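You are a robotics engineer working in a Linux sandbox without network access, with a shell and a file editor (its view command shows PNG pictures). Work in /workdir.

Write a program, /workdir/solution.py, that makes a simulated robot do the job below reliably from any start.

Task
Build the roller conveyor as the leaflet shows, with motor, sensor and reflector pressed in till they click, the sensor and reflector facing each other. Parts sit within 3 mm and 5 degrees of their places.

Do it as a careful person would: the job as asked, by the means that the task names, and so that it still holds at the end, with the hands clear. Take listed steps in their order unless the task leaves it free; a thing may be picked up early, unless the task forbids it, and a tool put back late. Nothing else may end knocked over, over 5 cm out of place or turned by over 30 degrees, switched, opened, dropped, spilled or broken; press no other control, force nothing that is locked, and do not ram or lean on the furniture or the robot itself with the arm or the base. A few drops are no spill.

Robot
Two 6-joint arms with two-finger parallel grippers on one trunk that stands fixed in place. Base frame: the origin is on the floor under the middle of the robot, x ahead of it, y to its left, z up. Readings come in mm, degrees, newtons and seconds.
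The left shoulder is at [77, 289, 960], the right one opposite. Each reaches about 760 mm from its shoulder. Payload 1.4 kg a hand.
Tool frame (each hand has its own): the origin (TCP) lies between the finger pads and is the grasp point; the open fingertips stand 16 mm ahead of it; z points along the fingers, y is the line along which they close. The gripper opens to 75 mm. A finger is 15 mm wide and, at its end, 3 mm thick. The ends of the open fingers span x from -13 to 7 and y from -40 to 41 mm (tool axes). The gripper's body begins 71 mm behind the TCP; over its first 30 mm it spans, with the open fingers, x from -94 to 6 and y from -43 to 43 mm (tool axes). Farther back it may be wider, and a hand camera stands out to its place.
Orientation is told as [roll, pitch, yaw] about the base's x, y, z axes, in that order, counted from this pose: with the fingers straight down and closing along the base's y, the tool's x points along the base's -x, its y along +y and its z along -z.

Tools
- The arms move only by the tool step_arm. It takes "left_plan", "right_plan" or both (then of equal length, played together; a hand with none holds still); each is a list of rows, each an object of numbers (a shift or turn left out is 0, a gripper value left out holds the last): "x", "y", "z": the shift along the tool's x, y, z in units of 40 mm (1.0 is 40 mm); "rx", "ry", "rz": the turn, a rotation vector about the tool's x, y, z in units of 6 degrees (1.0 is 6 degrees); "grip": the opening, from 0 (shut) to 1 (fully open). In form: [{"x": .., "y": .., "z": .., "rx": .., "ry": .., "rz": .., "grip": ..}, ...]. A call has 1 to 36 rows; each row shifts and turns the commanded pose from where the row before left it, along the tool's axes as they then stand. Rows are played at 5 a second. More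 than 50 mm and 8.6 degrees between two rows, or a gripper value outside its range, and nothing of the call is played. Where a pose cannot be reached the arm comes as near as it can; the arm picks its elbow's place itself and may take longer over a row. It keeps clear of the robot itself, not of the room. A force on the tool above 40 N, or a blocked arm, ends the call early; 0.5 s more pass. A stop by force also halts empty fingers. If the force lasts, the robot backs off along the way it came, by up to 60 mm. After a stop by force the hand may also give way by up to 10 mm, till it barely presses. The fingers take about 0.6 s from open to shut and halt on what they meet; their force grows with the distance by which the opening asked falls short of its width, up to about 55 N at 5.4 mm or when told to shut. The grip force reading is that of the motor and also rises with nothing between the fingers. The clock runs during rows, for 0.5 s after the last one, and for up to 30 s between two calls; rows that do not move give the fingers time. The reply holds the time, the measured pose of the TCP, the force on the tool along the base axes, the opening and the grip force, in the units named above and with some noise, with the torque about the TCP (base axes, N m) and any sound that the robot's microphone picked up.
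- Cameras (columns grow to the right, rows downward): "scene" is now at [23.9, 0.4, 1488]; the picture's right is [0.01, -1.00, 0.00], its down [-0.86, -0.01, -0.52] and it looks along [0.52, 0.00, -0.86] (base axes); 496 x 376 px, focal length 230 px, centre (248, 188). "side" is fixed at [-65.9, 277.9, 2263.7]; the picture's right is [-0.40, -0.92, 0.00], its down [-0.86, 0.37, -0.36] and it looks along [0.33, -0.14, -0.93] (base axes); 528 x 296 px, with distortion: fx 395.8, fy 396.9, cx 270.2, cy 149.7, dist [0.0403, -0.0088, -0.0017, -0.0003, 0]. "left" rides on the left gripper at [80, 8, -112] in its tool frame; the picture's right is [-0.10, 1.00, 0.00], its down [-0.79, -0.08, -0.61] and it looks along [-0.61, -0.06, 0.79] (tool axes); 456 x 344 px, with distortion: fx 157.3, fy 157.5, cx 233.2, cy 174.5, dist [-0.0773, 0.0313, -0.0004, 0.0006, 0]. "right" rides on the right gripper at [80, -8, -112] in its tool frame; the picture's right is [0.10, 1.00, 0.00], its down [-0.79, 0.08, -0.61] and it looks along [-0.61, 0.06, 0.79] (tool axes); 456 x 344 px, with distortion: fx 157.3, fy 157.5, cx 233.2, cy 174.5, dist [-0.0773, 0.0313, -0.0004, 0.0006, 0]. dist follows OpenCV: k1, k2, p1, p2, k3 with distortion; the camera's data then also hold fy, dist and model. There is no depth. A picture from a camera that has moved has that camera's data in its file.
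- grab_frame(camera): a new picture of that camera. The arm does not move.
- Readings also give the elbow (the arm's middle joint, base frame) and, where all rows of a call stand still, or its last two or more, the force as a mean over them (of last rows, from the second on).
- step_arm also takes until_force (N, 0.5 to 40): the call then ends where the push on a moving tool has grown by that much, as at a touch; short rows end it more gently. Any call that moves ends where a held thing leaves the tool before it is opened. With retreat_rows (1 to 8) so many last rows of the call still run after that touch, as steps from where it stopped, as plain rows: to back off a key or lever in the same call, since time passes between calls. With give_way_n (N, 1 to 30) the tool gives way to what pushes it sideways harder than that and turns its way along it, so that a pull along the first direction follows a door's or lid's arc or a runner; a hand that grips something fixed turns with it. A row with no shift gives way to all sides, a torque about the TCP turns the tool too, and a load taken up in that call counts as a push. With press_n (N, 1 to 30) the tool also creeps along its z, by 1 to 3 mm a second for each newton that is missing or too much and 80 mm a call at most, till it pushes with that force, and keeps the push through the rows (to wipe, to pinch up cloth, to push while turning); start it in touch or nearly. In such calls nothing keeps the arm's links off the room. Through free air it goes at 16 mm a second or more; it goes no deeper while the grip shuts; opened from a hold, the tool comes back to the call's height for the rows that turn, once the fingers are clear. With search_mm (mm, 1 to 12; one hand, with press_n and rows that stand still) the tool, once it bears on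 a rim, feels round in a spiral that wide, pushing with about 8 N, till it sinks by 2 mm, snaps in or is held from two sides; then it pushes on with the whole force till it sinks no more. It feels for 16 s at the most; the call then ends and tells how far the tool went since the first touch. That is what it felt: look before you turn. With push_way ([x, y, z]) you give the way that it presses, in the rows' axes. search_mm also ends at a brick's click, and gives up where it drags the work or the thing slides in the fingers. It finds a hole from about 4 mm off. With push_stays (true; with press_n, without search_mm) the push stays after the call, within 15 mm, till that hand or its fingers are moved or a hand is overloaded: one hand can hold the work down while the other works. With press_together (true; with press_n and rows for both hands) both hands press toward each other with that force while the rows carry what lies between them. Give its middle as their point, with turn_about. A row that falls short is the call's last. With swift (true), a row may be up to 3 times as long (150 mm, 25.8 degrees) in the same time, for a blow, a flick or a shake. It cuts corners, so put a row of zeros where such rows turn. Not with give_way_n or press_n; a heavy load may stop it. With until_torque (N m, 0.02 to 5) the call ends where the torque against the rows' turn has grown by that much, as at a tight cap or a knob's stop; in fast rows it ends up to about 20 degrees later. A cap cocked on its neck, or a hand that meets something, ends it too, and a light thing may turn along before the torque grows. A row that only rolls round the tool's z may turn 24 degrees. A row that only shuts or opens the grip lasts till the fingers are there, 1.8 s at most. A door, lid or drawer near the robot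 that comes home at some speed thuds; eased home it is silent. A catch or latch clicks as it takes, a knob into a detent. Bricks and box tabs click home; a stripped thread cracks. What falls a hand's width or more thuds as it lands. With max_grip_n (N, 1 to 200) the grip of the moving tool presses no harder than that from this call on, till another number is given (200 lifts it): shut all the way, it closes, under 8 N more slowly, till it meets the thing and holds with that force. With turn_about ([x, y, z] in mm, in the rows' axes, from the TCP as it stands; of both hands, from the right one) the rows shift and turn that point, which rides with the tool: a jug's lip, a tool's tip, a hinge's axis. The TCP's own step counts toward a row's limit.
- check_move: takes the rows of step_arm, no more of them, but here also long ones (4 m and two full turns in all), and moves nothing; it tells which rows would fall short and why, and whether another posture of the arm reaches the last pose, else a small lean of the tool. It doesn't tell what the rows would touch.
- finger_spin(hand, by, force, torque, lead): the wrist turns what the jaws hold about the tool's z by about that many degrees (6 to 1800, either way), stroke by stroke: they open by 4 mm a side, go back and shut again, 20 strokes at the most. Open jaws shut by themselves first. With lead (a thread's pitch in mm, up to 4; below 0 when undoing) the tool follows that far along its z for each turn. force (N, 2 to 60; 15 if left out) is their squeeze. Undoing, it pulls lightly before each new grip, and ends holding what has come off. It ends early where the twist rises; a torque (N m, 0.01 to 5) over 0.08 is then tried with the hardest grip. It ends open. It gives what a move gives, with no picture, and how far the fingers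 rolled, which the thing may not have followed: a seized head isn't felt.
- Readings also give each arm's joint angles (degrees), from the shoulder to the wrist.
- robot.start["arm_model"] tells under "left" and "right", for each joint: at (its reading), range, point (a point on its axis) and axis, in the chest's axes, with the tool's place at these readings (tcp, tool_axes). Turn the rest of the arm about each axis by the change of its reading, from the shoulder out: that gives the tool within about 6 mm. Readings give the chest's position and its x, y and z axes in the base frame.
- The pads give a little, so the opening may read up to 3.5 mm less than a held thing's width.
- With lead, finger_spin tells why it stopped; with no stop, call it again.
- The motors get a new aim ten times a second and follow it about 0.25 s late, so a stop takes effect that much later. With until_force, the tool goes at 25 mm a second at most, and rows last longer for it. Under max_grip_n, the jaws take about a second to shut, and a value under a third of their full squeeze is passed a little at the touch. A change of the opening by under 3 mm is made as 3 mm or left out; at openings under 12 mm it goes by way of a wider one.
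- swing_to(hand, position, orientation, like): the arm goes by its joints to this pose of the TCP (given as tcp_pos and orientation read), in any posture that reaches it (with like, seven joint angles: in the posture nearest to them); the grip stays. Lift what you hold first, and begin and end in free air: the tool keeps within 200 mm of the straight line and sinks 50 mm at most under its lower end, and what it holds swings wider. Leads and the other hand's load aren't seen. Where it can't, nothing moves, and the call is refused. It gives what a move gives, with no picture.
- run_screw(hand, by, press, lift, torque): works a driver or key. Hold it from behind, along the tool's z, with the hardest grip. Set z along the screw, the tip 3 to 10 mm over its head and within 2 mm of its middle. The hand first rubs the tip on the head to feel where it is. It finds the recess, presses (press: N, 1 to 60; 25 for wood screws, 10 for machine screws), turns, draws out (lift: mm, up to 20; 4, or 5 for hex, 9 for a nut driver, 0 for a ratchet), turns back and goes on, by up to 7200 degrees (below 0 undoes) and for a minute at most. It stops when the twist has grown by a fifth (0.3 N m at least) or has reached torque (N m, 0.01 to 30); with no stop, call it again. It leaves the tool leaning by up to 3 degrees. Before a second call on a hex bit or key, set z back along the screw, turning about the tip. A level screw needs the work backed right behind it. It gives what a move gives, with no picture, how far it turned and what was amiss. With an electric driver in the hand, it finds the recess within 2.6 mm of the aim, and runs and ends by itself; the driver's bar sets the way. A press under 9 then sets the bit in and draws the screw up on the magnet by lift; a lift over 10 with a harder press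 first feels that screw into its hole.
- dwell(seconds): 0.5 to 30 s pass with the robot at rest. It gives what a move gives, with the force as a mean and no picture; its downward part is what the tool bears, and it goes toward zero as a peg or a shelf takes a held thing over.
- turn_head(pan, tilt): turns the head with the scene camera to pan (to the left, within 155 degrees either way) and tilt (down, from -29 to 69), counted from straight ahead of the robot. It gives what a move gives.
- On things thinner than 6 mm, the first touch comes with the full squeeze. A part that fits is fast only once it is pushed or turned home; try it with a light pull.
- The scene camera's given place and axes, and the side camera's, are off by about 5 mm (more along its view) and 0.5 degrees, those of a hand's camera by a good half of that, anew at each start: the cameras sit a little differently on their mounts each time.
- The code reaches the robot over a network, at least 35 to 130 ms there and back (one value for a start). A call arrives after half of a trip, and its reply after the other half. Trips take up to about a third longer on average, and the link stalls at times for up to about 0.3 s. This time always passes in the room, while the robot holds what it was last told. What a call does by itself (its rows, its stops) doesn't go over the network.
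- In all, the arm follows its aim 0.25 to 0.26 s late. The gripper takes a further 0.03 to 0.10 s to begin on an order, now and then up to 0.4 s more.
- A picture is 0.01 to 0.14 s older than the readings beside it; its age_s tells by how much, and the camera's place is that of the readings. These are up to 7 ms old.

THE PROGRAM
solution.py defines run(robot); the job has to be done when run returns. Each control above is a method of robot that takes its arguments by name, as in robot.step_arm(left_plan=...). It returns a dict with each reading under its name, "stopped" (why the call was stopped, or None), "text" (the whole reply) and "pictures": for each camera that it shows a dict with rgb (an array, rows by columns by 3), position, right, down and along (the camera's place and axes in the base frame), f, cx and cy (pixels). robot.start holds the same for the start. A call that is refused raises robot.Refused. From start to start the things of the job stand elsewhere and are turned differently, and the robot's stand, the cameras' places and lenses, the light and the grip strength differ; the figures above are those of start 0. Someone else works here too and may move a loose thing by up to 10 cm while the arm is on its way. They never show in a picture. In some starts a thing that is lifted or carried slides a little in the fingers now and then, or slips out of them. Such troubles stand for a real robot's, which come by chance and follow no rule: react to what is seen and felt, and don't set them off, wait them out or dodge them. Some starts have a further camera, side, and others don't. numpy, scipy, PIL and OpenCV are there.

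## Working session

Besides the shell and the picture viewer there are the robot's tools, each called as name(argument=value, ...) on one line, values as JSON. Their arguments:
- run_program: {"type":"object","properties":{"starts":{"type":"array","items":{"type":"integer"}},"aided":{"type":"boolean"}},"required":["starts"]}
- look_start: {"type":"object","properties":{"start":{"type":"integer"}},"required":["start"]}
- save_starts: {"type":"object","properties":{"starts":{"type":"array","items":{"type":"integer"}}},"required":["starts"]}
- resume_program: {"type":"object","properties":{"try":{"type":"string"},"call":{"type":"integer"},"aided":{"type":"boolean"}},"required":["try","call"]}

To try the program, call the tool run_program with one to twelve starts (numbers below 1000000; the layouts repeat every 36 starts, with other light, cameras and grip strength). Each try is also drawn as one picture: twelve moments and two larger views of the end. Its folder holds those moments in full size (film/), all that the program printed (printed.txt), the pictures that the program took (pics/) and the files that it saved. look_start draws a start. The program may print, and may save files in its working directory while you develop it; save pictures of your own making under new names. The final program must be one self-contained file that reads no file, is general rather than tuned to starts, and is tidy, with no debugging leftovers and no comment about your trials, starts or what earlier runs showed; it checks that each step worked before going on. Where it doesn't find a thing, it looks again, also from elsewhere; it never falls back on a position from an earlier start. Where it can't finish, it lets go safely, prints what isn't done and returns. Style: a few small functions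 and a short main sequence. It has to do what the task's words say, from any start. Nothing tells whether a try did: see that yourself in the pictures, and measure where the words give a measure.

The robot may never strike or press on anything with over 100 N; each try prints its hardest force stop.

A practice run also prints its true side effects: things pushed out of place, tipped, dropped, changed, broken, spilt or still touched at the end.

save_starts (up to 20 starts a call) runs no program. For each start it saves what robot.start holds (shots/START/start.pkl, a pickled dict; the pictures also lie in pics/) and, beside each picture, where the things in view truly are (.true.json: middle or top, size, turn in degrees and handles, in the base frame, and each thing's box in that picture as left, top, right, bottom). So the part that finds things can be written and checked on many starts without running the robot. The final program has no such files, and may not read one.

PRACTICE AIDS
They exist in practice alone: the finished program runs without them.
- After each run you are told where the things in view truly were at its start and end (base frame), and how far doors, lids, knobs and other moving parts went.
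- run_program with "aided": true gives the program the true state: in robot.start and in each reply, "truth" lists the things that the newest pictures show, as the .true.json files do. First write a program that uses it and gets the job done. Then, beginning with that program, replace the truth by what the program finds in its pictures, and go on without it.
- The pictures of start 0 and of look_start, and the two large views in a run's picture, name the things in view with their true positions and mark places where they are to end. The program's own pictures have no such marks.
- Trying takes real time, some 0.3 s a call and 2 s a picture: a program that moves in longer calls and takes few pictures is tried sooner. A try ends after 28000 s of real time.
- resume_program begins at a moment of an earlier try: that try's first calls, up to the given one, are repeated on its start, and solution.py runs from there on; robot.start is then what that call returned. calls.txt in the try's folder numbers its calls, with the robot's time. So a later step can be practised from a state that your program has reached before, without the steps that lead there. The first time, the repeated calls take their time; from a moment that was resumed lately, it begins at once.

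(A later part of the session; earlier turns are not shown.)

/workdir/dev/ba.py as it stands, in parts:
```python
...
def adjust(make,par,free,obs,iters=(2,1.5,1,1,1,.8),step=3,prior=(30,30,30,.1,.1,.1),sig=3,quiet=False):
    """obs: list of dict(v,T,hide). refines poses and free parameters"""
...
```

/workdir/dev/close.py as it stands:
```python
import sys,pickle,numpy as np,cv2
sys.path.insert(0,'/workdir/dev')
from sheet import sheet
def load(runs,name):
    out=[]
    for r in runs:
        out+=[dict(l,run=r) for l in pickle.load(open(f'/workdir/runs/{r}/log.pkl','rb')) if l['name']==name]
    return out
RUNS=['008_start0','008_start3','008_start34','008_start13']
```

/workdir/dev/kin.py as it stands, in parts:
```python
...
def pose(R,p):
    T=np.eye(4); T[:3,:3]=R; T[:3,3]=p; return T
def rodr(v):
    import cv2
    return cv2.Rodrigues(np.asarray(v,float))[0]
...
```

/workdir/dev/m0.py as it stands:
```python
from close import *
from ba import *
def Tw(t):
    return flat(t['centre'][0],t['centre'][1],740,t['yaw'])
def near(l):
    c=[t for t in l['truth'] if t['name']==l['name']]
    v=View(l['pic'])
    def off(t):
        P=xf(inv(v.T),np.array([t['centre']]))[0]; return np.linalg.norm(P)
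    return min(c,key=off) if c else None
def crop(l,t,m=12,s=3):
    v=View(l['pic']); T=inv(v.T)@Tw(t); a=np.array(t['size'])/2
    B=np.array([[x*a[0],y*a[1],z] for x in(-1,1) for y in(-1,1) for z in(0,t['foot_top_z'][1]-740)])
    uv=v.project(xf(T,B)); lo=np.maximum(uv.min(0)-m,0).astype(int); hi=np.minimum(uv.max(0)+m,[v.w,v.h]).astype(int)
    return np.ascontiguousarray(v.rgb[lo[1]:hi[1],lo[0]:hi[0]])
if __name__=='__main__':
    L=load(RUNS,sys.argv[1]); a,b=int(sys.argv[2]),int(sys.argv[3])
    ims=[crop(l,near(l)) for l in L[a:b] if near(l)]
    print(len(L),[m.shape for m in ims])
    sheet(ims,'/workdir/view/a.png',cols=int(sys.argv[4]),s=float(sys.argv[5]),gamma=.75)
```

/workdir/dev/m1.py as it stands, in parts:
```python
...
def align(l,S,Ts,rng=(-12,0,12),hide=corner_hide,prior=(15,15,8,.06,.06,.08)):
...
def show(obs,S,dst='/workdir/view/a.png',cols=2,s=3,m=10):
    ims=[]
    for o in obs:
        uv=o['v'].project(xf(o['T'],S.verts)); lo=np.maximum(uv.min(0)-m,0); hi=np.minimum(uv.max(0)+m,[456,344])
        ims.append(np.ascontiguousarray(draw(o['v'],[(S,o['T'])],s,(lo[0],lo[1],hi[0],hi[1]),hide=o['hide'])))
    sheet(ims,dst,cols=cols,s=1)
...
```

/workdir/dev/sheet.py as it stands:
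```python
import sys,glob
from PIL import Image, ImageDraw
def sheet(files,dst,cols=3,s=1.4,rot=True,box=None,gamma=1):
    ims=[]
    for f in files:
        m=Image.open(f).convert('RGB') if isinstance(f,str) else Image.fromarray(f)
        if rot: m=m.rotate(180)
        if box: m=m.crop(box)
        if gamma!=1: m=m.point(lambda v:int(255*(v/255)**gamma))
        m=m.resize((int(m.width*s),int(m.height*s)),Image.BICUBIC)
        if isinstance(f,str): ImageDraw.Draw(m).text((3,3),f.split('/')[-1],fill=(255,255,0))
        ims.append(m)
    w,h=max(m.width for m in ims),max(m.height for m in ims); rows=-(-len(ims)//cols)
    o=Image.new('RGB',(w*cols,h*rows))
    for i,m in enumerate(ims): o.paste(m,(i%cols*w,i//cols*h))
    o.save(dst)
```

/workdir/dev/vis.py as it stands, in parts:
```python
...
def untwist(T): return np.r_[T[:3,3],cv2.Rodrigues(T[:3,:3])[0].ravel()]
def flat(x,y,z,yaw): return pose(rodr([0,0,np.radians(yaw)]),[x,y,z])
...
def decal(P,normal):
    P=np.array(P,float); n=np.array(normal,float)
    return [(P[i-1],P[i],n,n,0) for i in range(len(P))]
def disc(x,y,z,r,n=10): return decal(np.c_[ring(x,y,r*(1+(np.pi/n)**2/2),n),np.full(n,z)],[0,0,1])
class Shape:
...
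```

View /workdir/view/a.png

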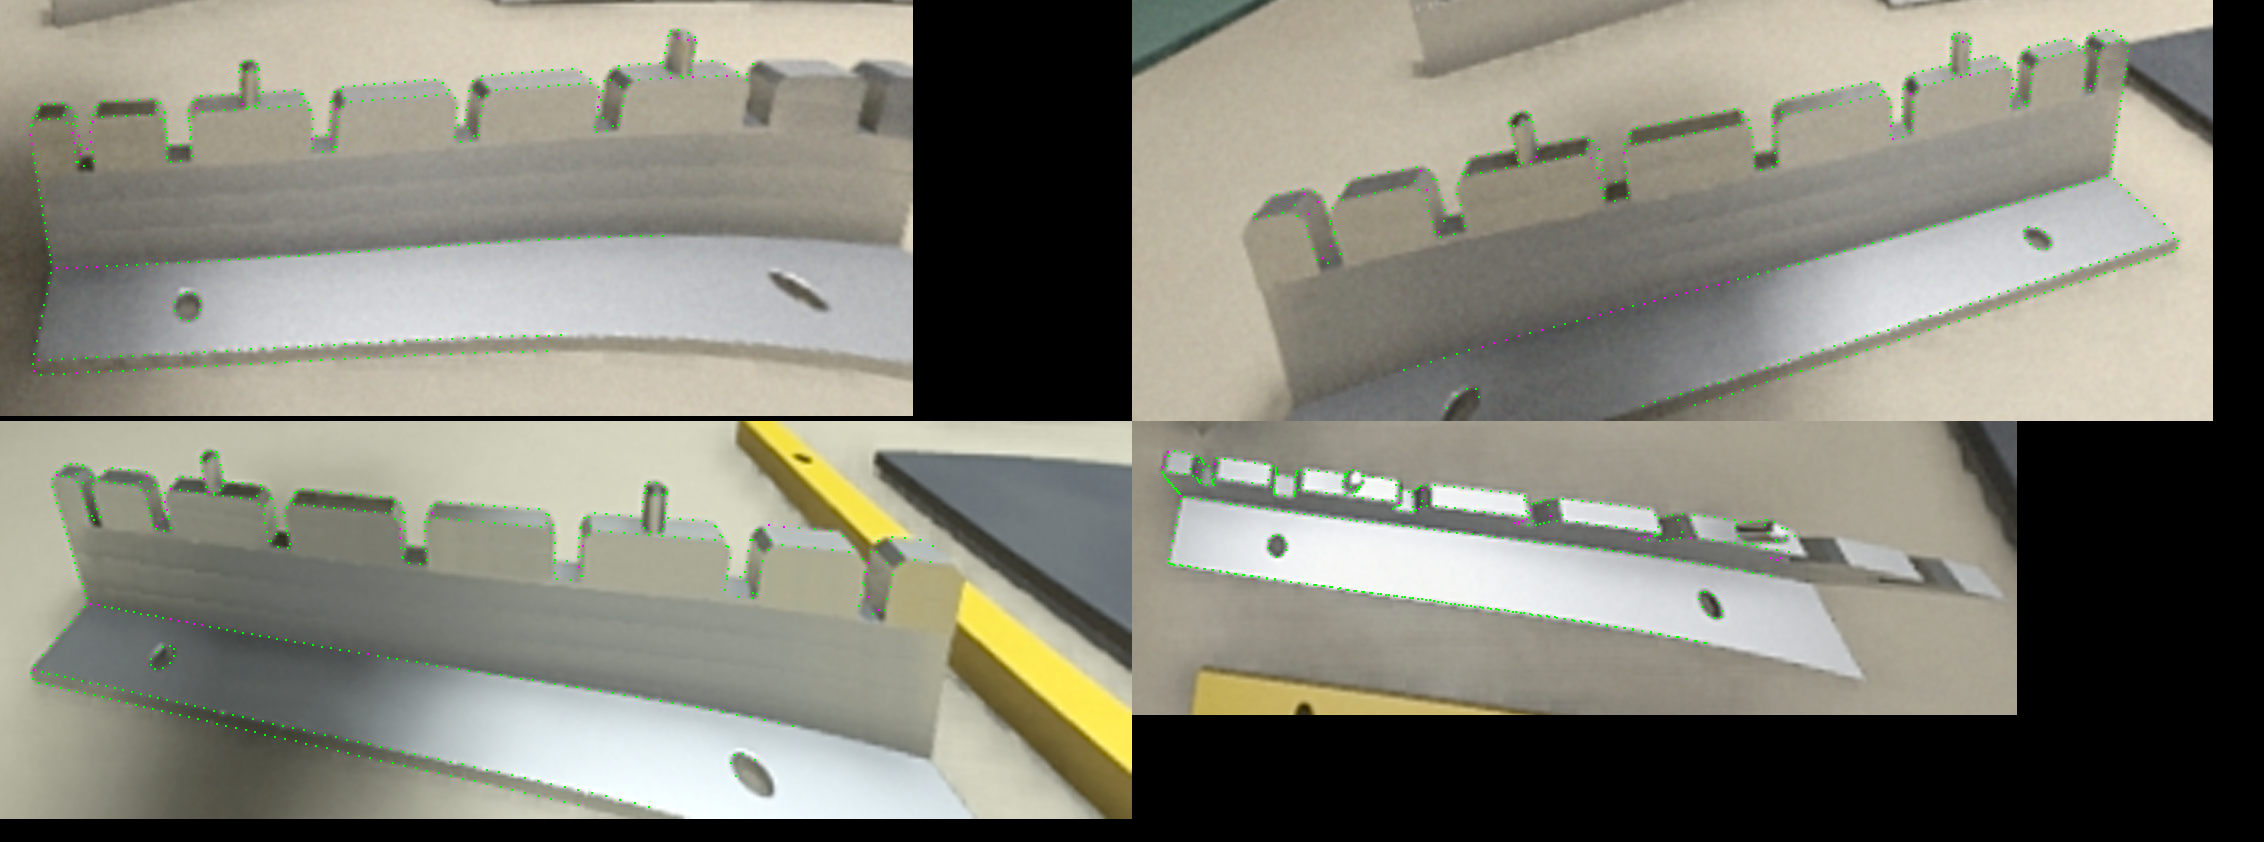

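```bash
cd /workdir/dev; export OMP_NUM_THREADS=1 OPENBLAS_NUM_THREADS=1
cat > m3.py <<'E'
from m0 import *
ims=[]
for name,n,s in(('end stop',8,2.6),('gear motor',10,4.5)):
    L=load(RUNS,name)
    ims=[crop(l,near(l),m=8) for l in L[:n] if near(l)]
    ims=[m for m in ims if m.size]
    sheet(ims,'/workdir/view/%s.png'%('a' if name=='end stop' else 'b'),cols=4 if name=='end stop' else 5,s=s,gamma=.7)
E
python m3.py
```

```text
(no output)
```

View /workdir/view/a.png

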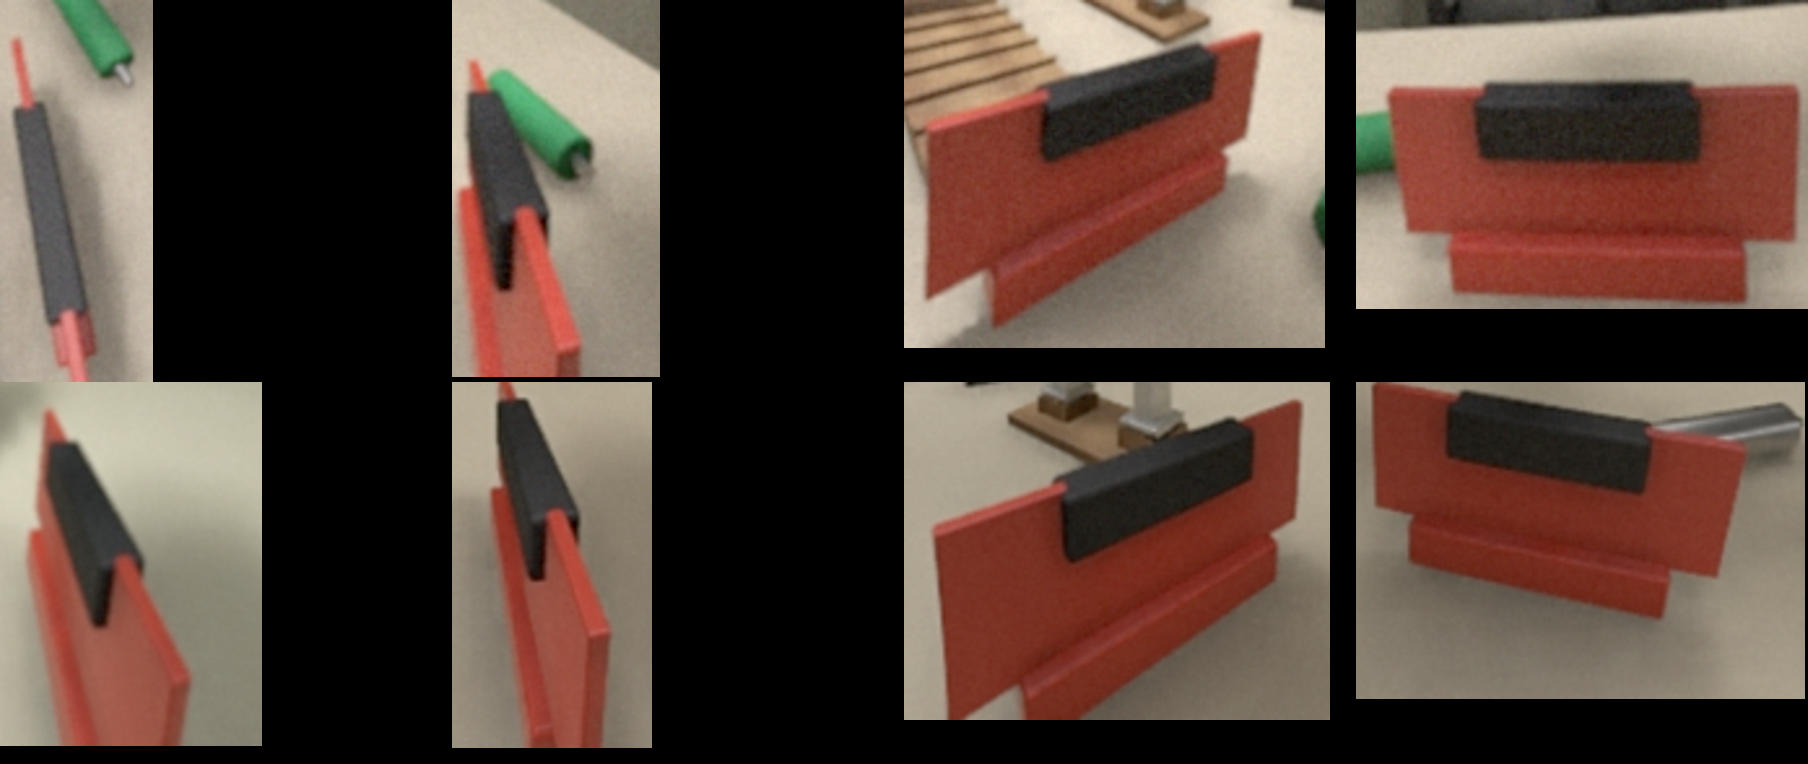

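View /workdir/view/b.png

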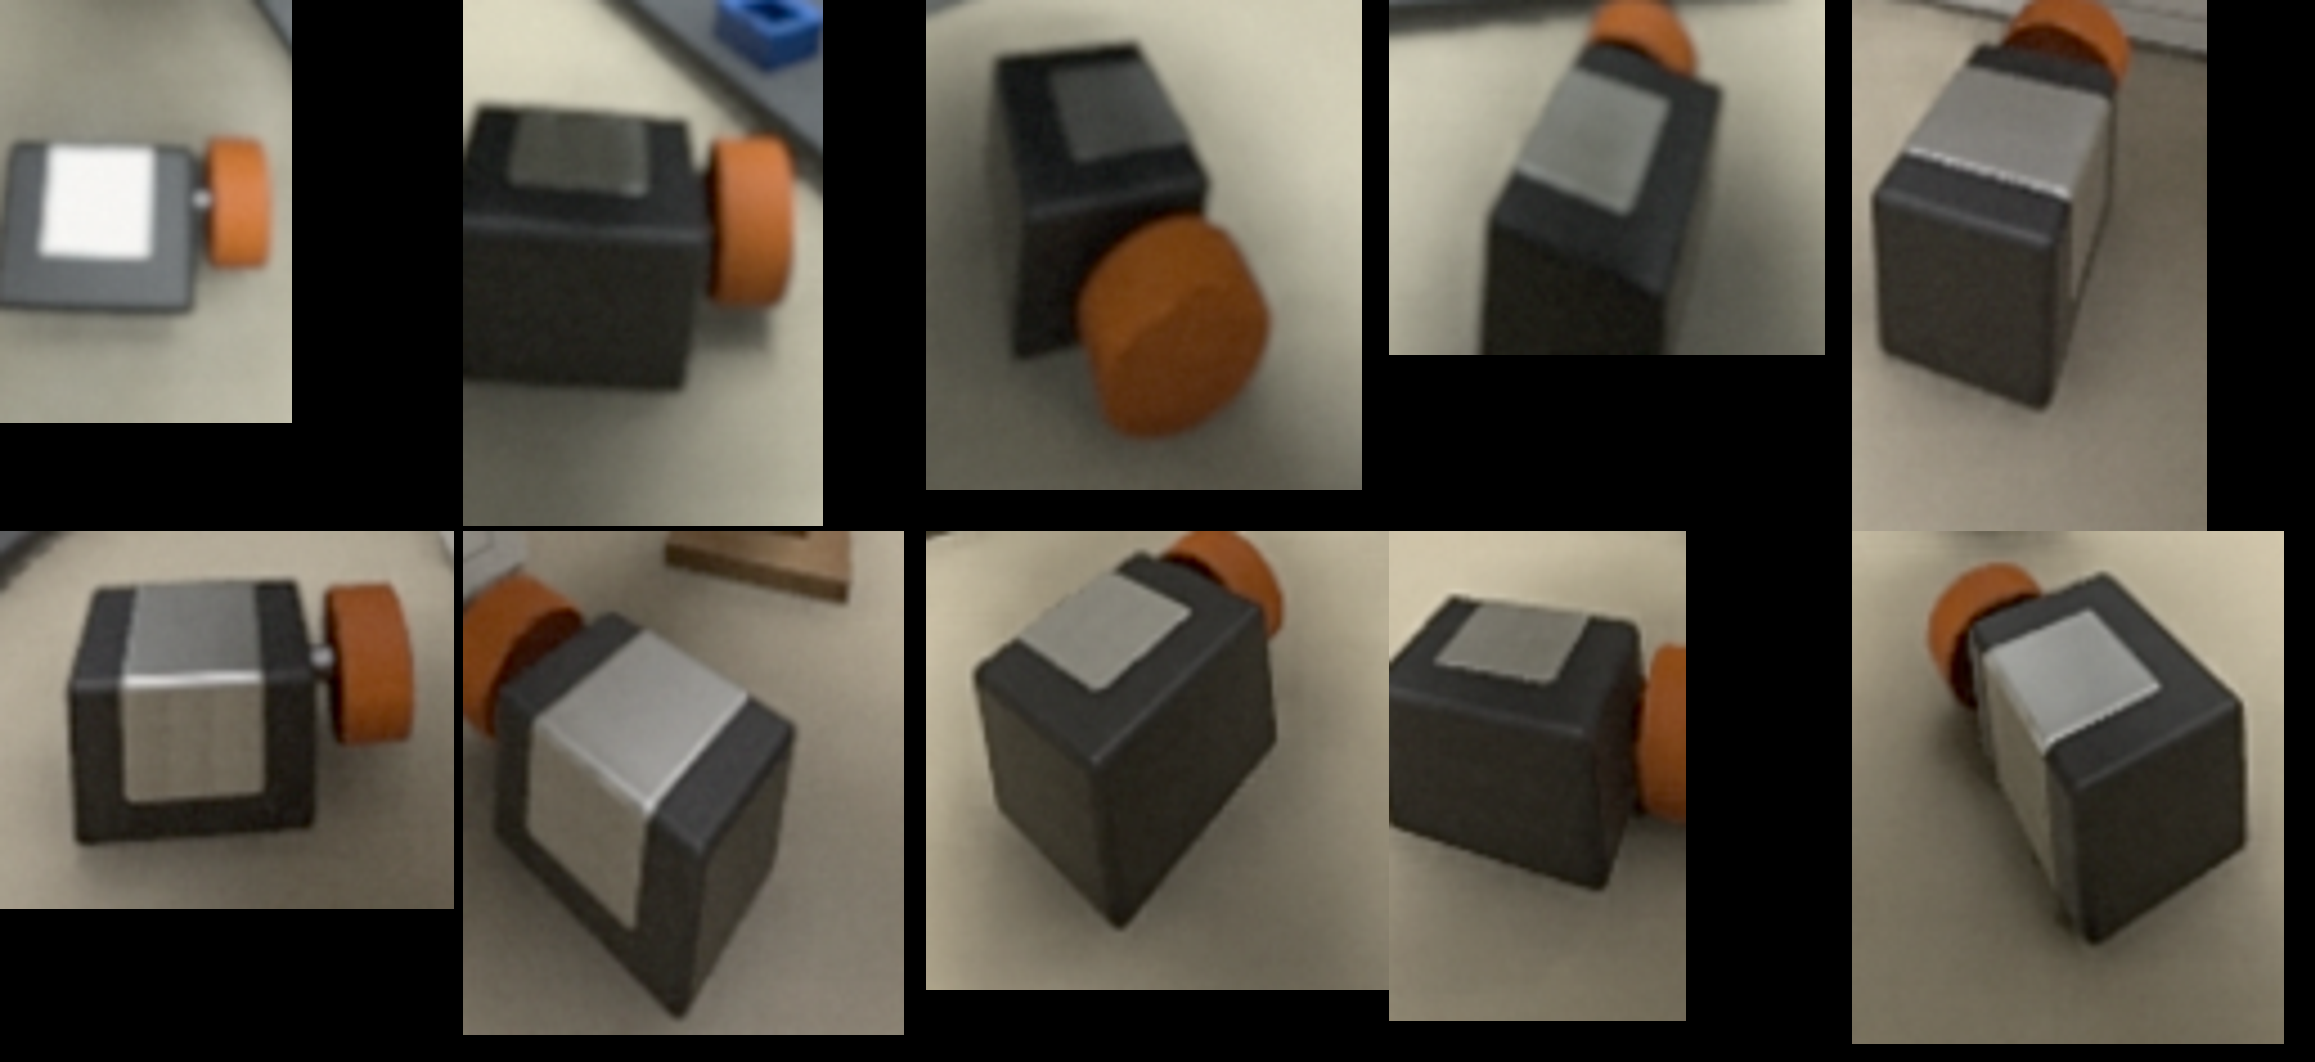

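```bash
cd /workdir/dev; export OMP_NUM_THREADS=1 OPENBLAS_NUM_THREADS=1; cat > m4.py <<'E'
from m1 import *
def stop(p):
    return [box(-p['t'],p['t'],-56,56,p['z1'],p['h']),box(-p['ft'],p['ft'],-p['fl'],p['fl'],0,p['z1']),box(-p['gt'],p['gt'],-p['gl'],p['gl'],p['z2'],p['h']+p['gh'])],[]
SP=dict(t=1.5,z1=16,h=60,ft=7,fl=41,gt=5,gl=28,z2=42,gh=.2)
def motor(p):
    b,z,h=p['b'],p['bz'],p['h']; w=14; l=p['l']
    d=decal([(-w,-b,h),(w,-b,h),(w,b,h),(-w,b,h)],[0,0,1])[::1]
    d=[d[1],d[3]]
    for s in(1,-1):
        e=decal([(s*w,-b,h),(s*w,-b,z),(s*w,b,z),(s*w,b,h)],[s,0,0]); d+=e[1:]
    return [box(-w,w,-l,l,0,h),cyl(p['wz'],0,p['wr'],p['w0'],p['w1'],axis=1,n=16),cyl(p['wz'],0,2,l,p['w0'],axis=1,n=6)],d
MP=dict(b=12,bz=10,h=34,l=20,wz=23,wr=12,w0=24,w1=36)
def rail(p):
    return [box(-95,95,-p['w'],p['w'],0,p['h'])],disc(p['hx'],0,p['h'],p['hr'])+disc(-p['hx'],0,p['h'],p['hr'])
RP=dict(w=7,h=16,hx=60,hr=3.3)
def roller(p):
    return [cyl(0,0,11,-p['l'],p['l'],axis=1,n=20),cyl(0,0,p['r'],p['l'],p['L'],axis=1,n=10),cyl(0,0,p['r'],-p['L'],-p['l'],axis=1,n=10)],[]
LP=dict(l=41,r=2.5,L=52)
if __name__=='__main__':
  for name,make,P,Ts in [('end stop',stop,SP,lambda t:[Tw(t)]),('guide rail',rail,RP,lambda t:[Tw(t)]),('drive roller',roller,LP,lambda t:[Tw(t)@flat(0,0,t['centre'][2]-740,0)]),
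     ('gear motor',motor,MP,lambda t:[Tw(t)@flat(0,0,0,a)@flat(0,-8,0,0) for a in(0,180)] if t['tilt']<45 else [Tw(t)@flat(0,0,14,a)@pose(rodr([0,b*np.pi/2,0]),[0,0,0])@flat(0,-8,-17,0) for a in(0,90,180,270) for b in(1,-1)])]:
    S=Shape(*make(P),step=4); obs=[]
    for l in load(RUNS,name):
        t=near(l)
        if not t: continue
        o=align(l,S,Ts(t))
        if o['q']>.6 and o['n']>40: obs.append(o)
    print(name,[round(float(o['q']),2) for o in obs]); p=P
    for it in range(3): p,S=adjust(make,p,list(P),obs,iters=(2,1.5,1,1) if it==0 else (1,.8,.7),quiet=it<2)
    pickle.dump(obs,open(f'o_{name[-4:]}.pkl','wb'))
    if name=='gear motor': show(obs,S,s=4,cols=5)
E
time python m4.py; cat > m3.py <<'E'
from m0 import *
ims=[]
for name in('light sensor','reflector'):
    L=load(RUNS,name)
    ims+=[crop(l,near(l),m=16) for l in L[:6] if near(l)]
sheet([m for m in ims if m.size],'/workdir/view/b.png',cols=6,s=3,gamma=.7)
E
python m3.py
```

```text
end stop [0.63, 0.78, 0.74, 0.78, 0.79, 0.74, 0.9, 0.81, 0.91]
t=1.96(0.03) z1=14.33(0.11) h=59.34(0.24) ft=7.33(0.06) fl=41.39(0.08) gt=5.62(0.05) gl=29.67(0.07) z2=42.16(0.21) gh=-0.31(0.05) q 0.805
guide rail [0.81, 1.03, 0.91, 1.01, 0.83, 0.97, 0.93, 0.9, 1.05, 0.96, 0.78, 1.11, 1.03, 0.85, 0.93, 1.13, 1.04, 0.77, 1.14, 1.03, 0.94, 1.08, 0.93, 0.95, 1.02, 1.02]
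w=6.97(0.03) h=16.21(0.08) hx=60.03(0.09) hr=3.04(0.03) q 0.949
drive roller [0.98, 0.82, 0.62, 0.75, 0.78, 0.82, 0.76, 0.73, 0.89, 0.63, 0.86, 0.9]
l=39.98(0.16) r=2.43(0.06) L=50.69(0.20) q 0.764
gear motor [0.74, 0.61, 0.71, 0.68, 0.7, 0.67]
b=11.16(0.07) bz=8.64(0.13) h=29.97(0.17) l=20.09(0.09) wz=21.06(0.16) wr=13.11(0.08) w0=25.10(0.14) w1=36.96(0.17) q 0.926
real	0m12.617s
user	0m12.457s
sys	0m0.160s
```

View /workdir/view/b.png

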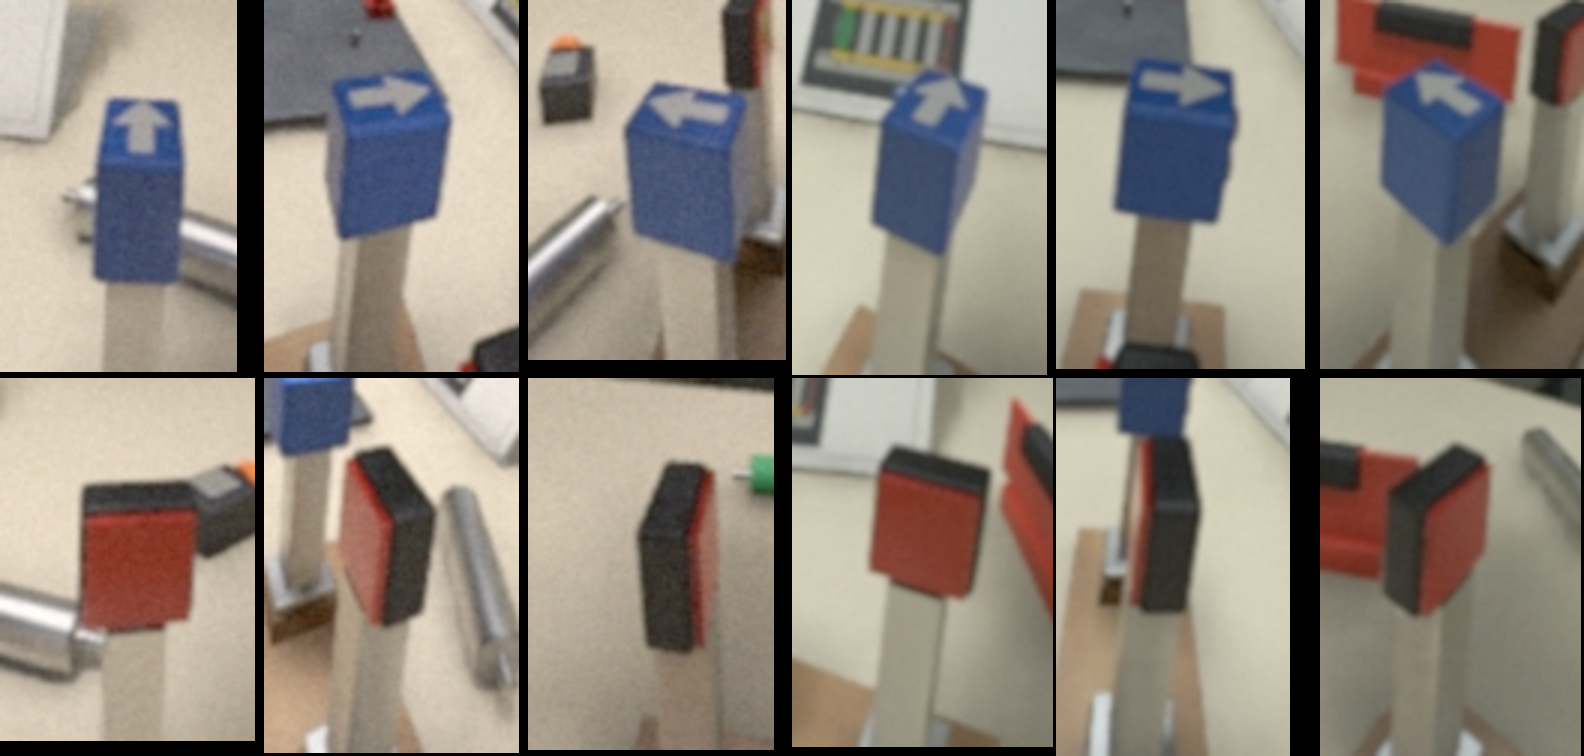

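```bash
cd /workdir/dev; export OMP_NUM_THREADS=1 OPENBLAS_NUM_THREADS=1; cat > m5.py <<'E'
from m1 import *
# origin at the peg's foot (z=748 in the stand); +y = facing
def post(p):
    return [box(-p['a'],p['a'],-p['a'],p['a'],p['c1'],p['z0']),box(-12,12,-12,12,p['c0'],p['c1']),box(-p['k'],p['k'],-p['k'],p['k'],0,p['c0'])]
def sensor(p):
    h=104
    ar=[(-p['aw'],p['a0']),(p['aw'],p['a0']),(p['aw'],p['a1']),(p['ah'],p['a1']),(0,p['a2']),(-p['ah'],p['a1']),(-p['aw'],p['a1'])]
    return post(p)+[box(-p['x'],p['x'],p['y0'],p['y1'],p['z0'],h)],decal([(a,b,h) for a,b in ar],[0,0,1])
def refl(p):
    return post(p)+[box(-p['x'],p['x'],p['y0'],p['y1'],p['z0'],104),box(-p['rx'],p['rx'],p['y1'],p['y2'],p['r0'],p['r1'])],[]
B=dict(a=7,c0=10,c1=14,k=10.5)
SP=dict(B,z0=74,x=9,y0=-12,y1=12,aw=3,a0=-9,a1=2,ah=7,a2=11)
RP=dict(B,z0=72,x=14,y0=-5,y1=4,y2=6,rx=13,r0=73,r1=103)
if __name__=='__main__':
  for name,make,P,d in [('light sensor',sensor,SP,'a'),('reflector',refl,RP,'b')]:
    S=Shape(*make(P),step=3); obs=[]
    for l in load(RUNS,name):
        t=near(l)
        if not t or t['tilt']>3: continue
        o=align(l,S,[Tw(t)@flat(0,0,8,a) for a in(0,180)]); print(round(o['q'],2),untwist(inv(Tw(t))@o['v'].T@o['T'])*[1,1,1,57,57,57])
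        if o['q']>.5 and o['n']>40: obs.append(o)
    p=P
    for it in range(3): p,S=adjust(make,p,list(P),obs,iters=(2,1.5,1,1) if it==0 else (1,.8,.7),quiet=it<2)
    show(obs[:6],S,s=3.6,cols=6,dst=f'/workdir/view/{d}.png')
E
time python m5.py
```

```text
0.73 [ 6.23 -4.18 -1.82 -0.86 -1.69  2.25]
0.85 [-1.92 -2.94  4.46 -1.26  1.08  0.98]
0.81 [  4.98 -16.06   6.31  -4.68  -3.8    2.74]
0.83 [-4.55  3.44  2.8   0.51  2.89 -3.64]
0.75 [-1.57 -6.97  6.96 -3.    1.57 -3.76]
0.85 [ 0.52  5.48  3.82  0.59  0.54 -2.52]
0.78 [-8.11  4.4  19.35 -0.28  0.81  0.48]
0.81 [-11.79  10.09  15.99   2.85   1.88   0.17]
0.85 [-14.05   1.44  12.91   2.11   2.97   0.55]
a=7.17(0.06) c0=6.56(0.88) c1=14.34(0.65) k=9.60(0.35) z0=74.49(0.25) x=9.82(0.10) y0=-12.77(0.16) y1=13.15(0.17) aw=2.87(0.10) a0=-9.27(0.24) a1=0.54(0.19) ah=7.72(0.26) a2=11.40(0.37) q 0.841
0.7 [ 5.1   2.93 -1.83  3.11 -2.11  1.93]
0.67 [-1.37 -2.74  7.6  -0.66  0.66  1.29]
0.53 [ -31.91  -21.21   16.04  -13.04  -10.38 -173.67]
0.73 [-6.16  6.62  1.21 -1.08  2.65 -3.82]
0.52 [-8.48 -6.18  0.95 -4.04  0.15  0.32]
0.64 [  0.18   4.85   4.1    0.2   -0.26 176.21]
0.71 [ 9.21 12.86 16.17  3.29 -4.2  -0.46]
0.53 [-17.99  15.3   -0.99  -8.85  -0.52  22.36]
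0.58 [ -9.81  13.95  12.45  -3.07  -6.96 176.04]
0.79 [-10.1    7.78  13.74   2.16  -7.   178.02]
a=7.35(0.06) c0=8.98(0.90) c1=11.10(0.70) k=10.29(0.30) z0=73.43(0.25) x=13.98(0.14) y0=-5.42(0.11) y1=6.89(0.13) y2=7.13(0.14) rx=13.36(0.21) r0=73.62(0.41) r1=103.96(0.14) q 0.63
real	0m5.527s
user	0m5.494s
sys	0m0.044s
```

View /workdir/view/a.png

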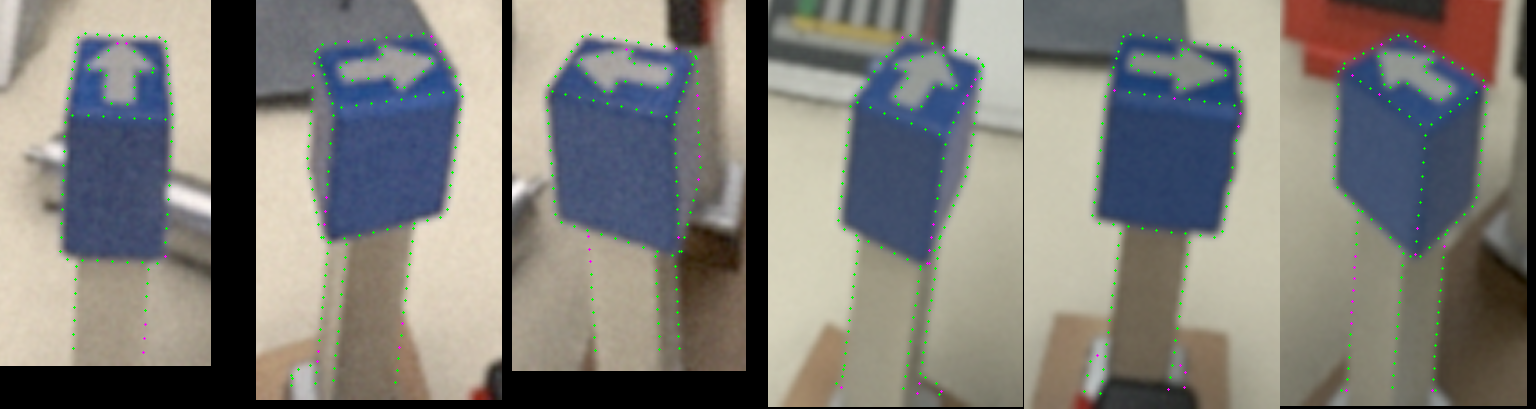

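View /workdir/view/b.png

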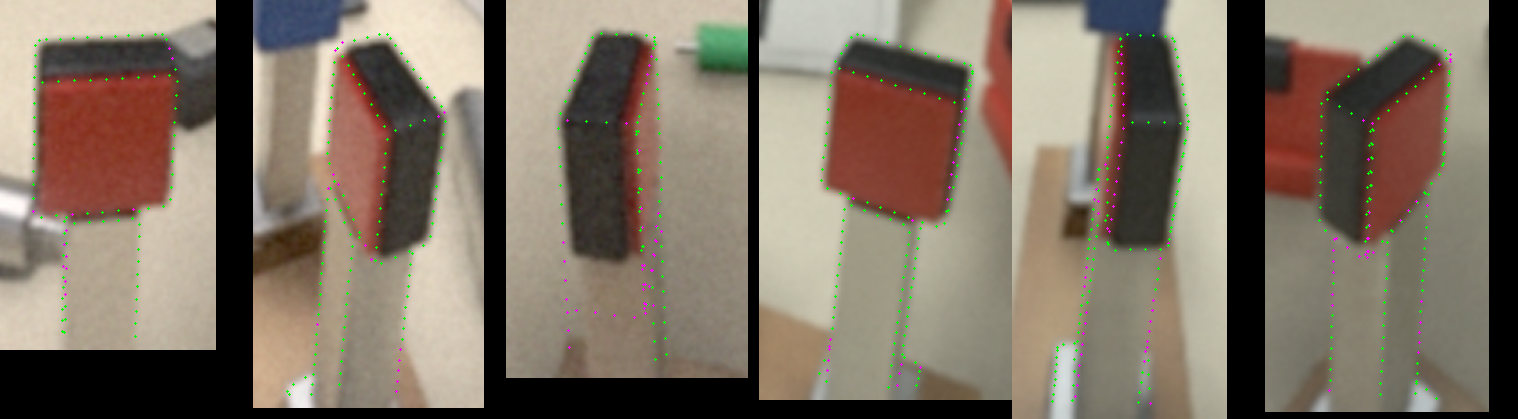

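```bash
cd /workdir/dev; export OMP_NUM_THREADS=1 OPENBLAS_NUM_THREADS=1
python -c "
from close import *
ims=[pickle.load(open(f'/workdir/runs/009_start{s}/log.pkl','rb'))[0]['pic']['rgb'] for s in (0,2,5,6,20,30)]
sheet(ims,'/workdir/view/a.png',cols=2,s=2.4,rot=False,box=(40,50,456,290))"
```

```text
(no output)
```

View /workdir/view/a.png

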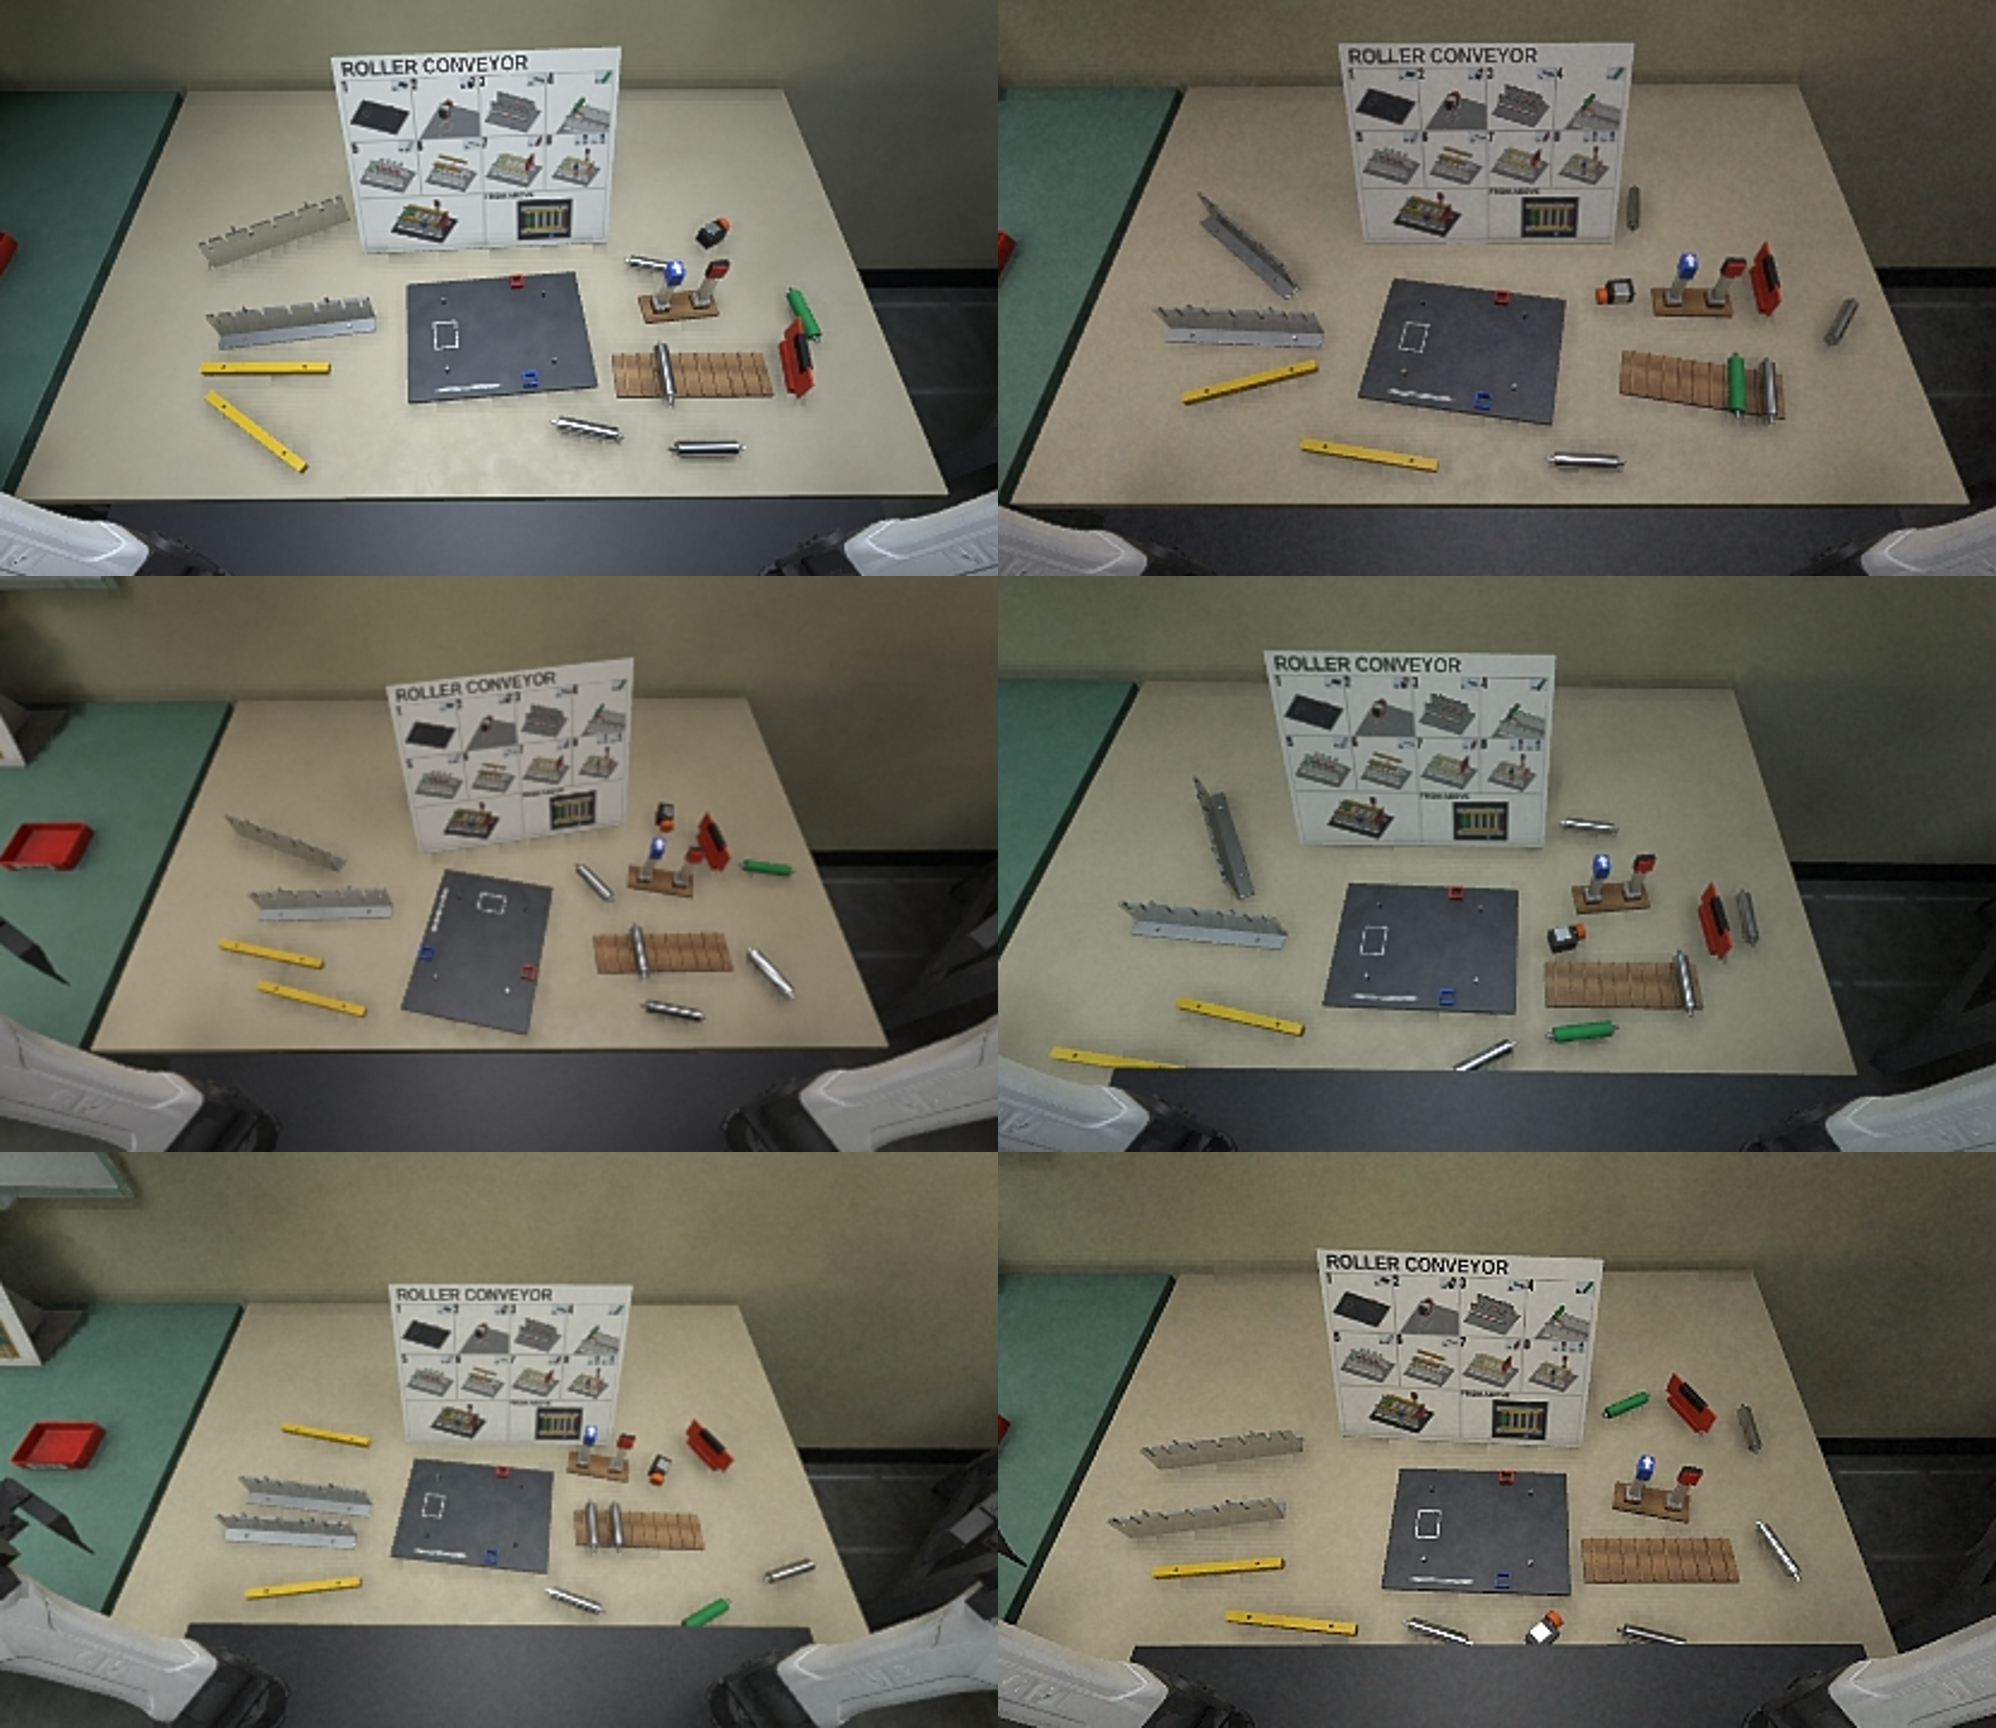

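```bash
cd /workdir/dev; export OMP_NUM_THREADS=1 OPENBLAS_NUM_THREADS=1; python -c "
from close import *
from vis import *
import pickle
d=pickle.load(open('/workdir/shots/6/start.pkl','rb')); print(d['arm_model']['left']); print(d['text'][:300] if 'text' in d else d.keys())
ims=[]
for s in range(8):
  d=pickle.load(open(f'/workdir/shots/{s}/start.pkl','rb'))
  if 'side' in d['pictures']: ims.append(d['pictures']['side']['rgb']); print(s,d['pictures']['side']['position'])
sheet(ims[:4],'/workdir/view/a.png',cols=2,s=1.7,rot=False,gamma=.7)"; ls ../runs/009_start6/film
```

```text
{'at': [42.13, 12.7, 0.0, 87.43, 79.41, 90.37, 41.56], 'range': [[-148.0, 173.0], [-88.0, 118.0], [0.0, 0.0], [2.0, 175.0], [-88.0, 88.0], [2.0, 178.0], [-118.0, 118.0]], 'point': [[60.0, 300.0, -40.9], [74.8, 286.6, 0.0], [74.8, 286.6, 0.0], [117.8, 247.6, 257.5], [304.5, 78.8, 273.6], [334.3, 51.9, 199.9], [305.4, 78.4, 164.3]], 'axis': [[0.0, 0.0, -1.0], [0.6708, 0.7416, 0.0], [0.0, 0.0, 0.0], [0.6708, 0.7416, 0.0], [0.6708, 0.7416, 0.0], [0.7416, -0.6708, 0.0081], [-0.0104, 0.0007, 0.9999]], 'slides': [False, False, False, False, False, False, False], 'tcp': [262.7, 78.7, 32.8], 'tool_axes': [[-0.9999, 0.01, -0.0104], [0.01, 1.0, -0.0005], [0.0104, -0.0007, -0.9999]]}
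time_s: 0.0
left_tcp_pos: [262.8, 78.5, 992.6]
left_orientation: [0.0, -0.6, -0.6]
left_force: [0.3, -0.5, -0.3]
left_torque: [0.04, -0.06, -0.02]
left_grip_width: 75.0
left_gripper_force: 0.1
left_joint angles: [42.1, 12.7, 0.0, 87.4, 79.4, 90.4, 41.6]
left_elbow: [118.1, 248.0, 1218.0]
right_tcp_p
0 [ -65.9  277.9 2263.7]
1 [ 830.7  -23.5 2230.6]
2 [  38.6  -41.  1954.9]
3 [ 359.5  207.7 1979.7]
4 [ 716.2  261.9 1890.3]
5 [ 347.9   68.6 2004. ]
6 [ 612.8 -170.5 1864.8]
7 [ -12.6  254.8 2226.2]
00_0s.png
01_16s.png
02_33s.png
03_50s.png
04_66s.png
05_83s.png
06_94s.png
07_111s.png
08_132s.png
09_155s.png
10_183s.png
11_211s.png
```

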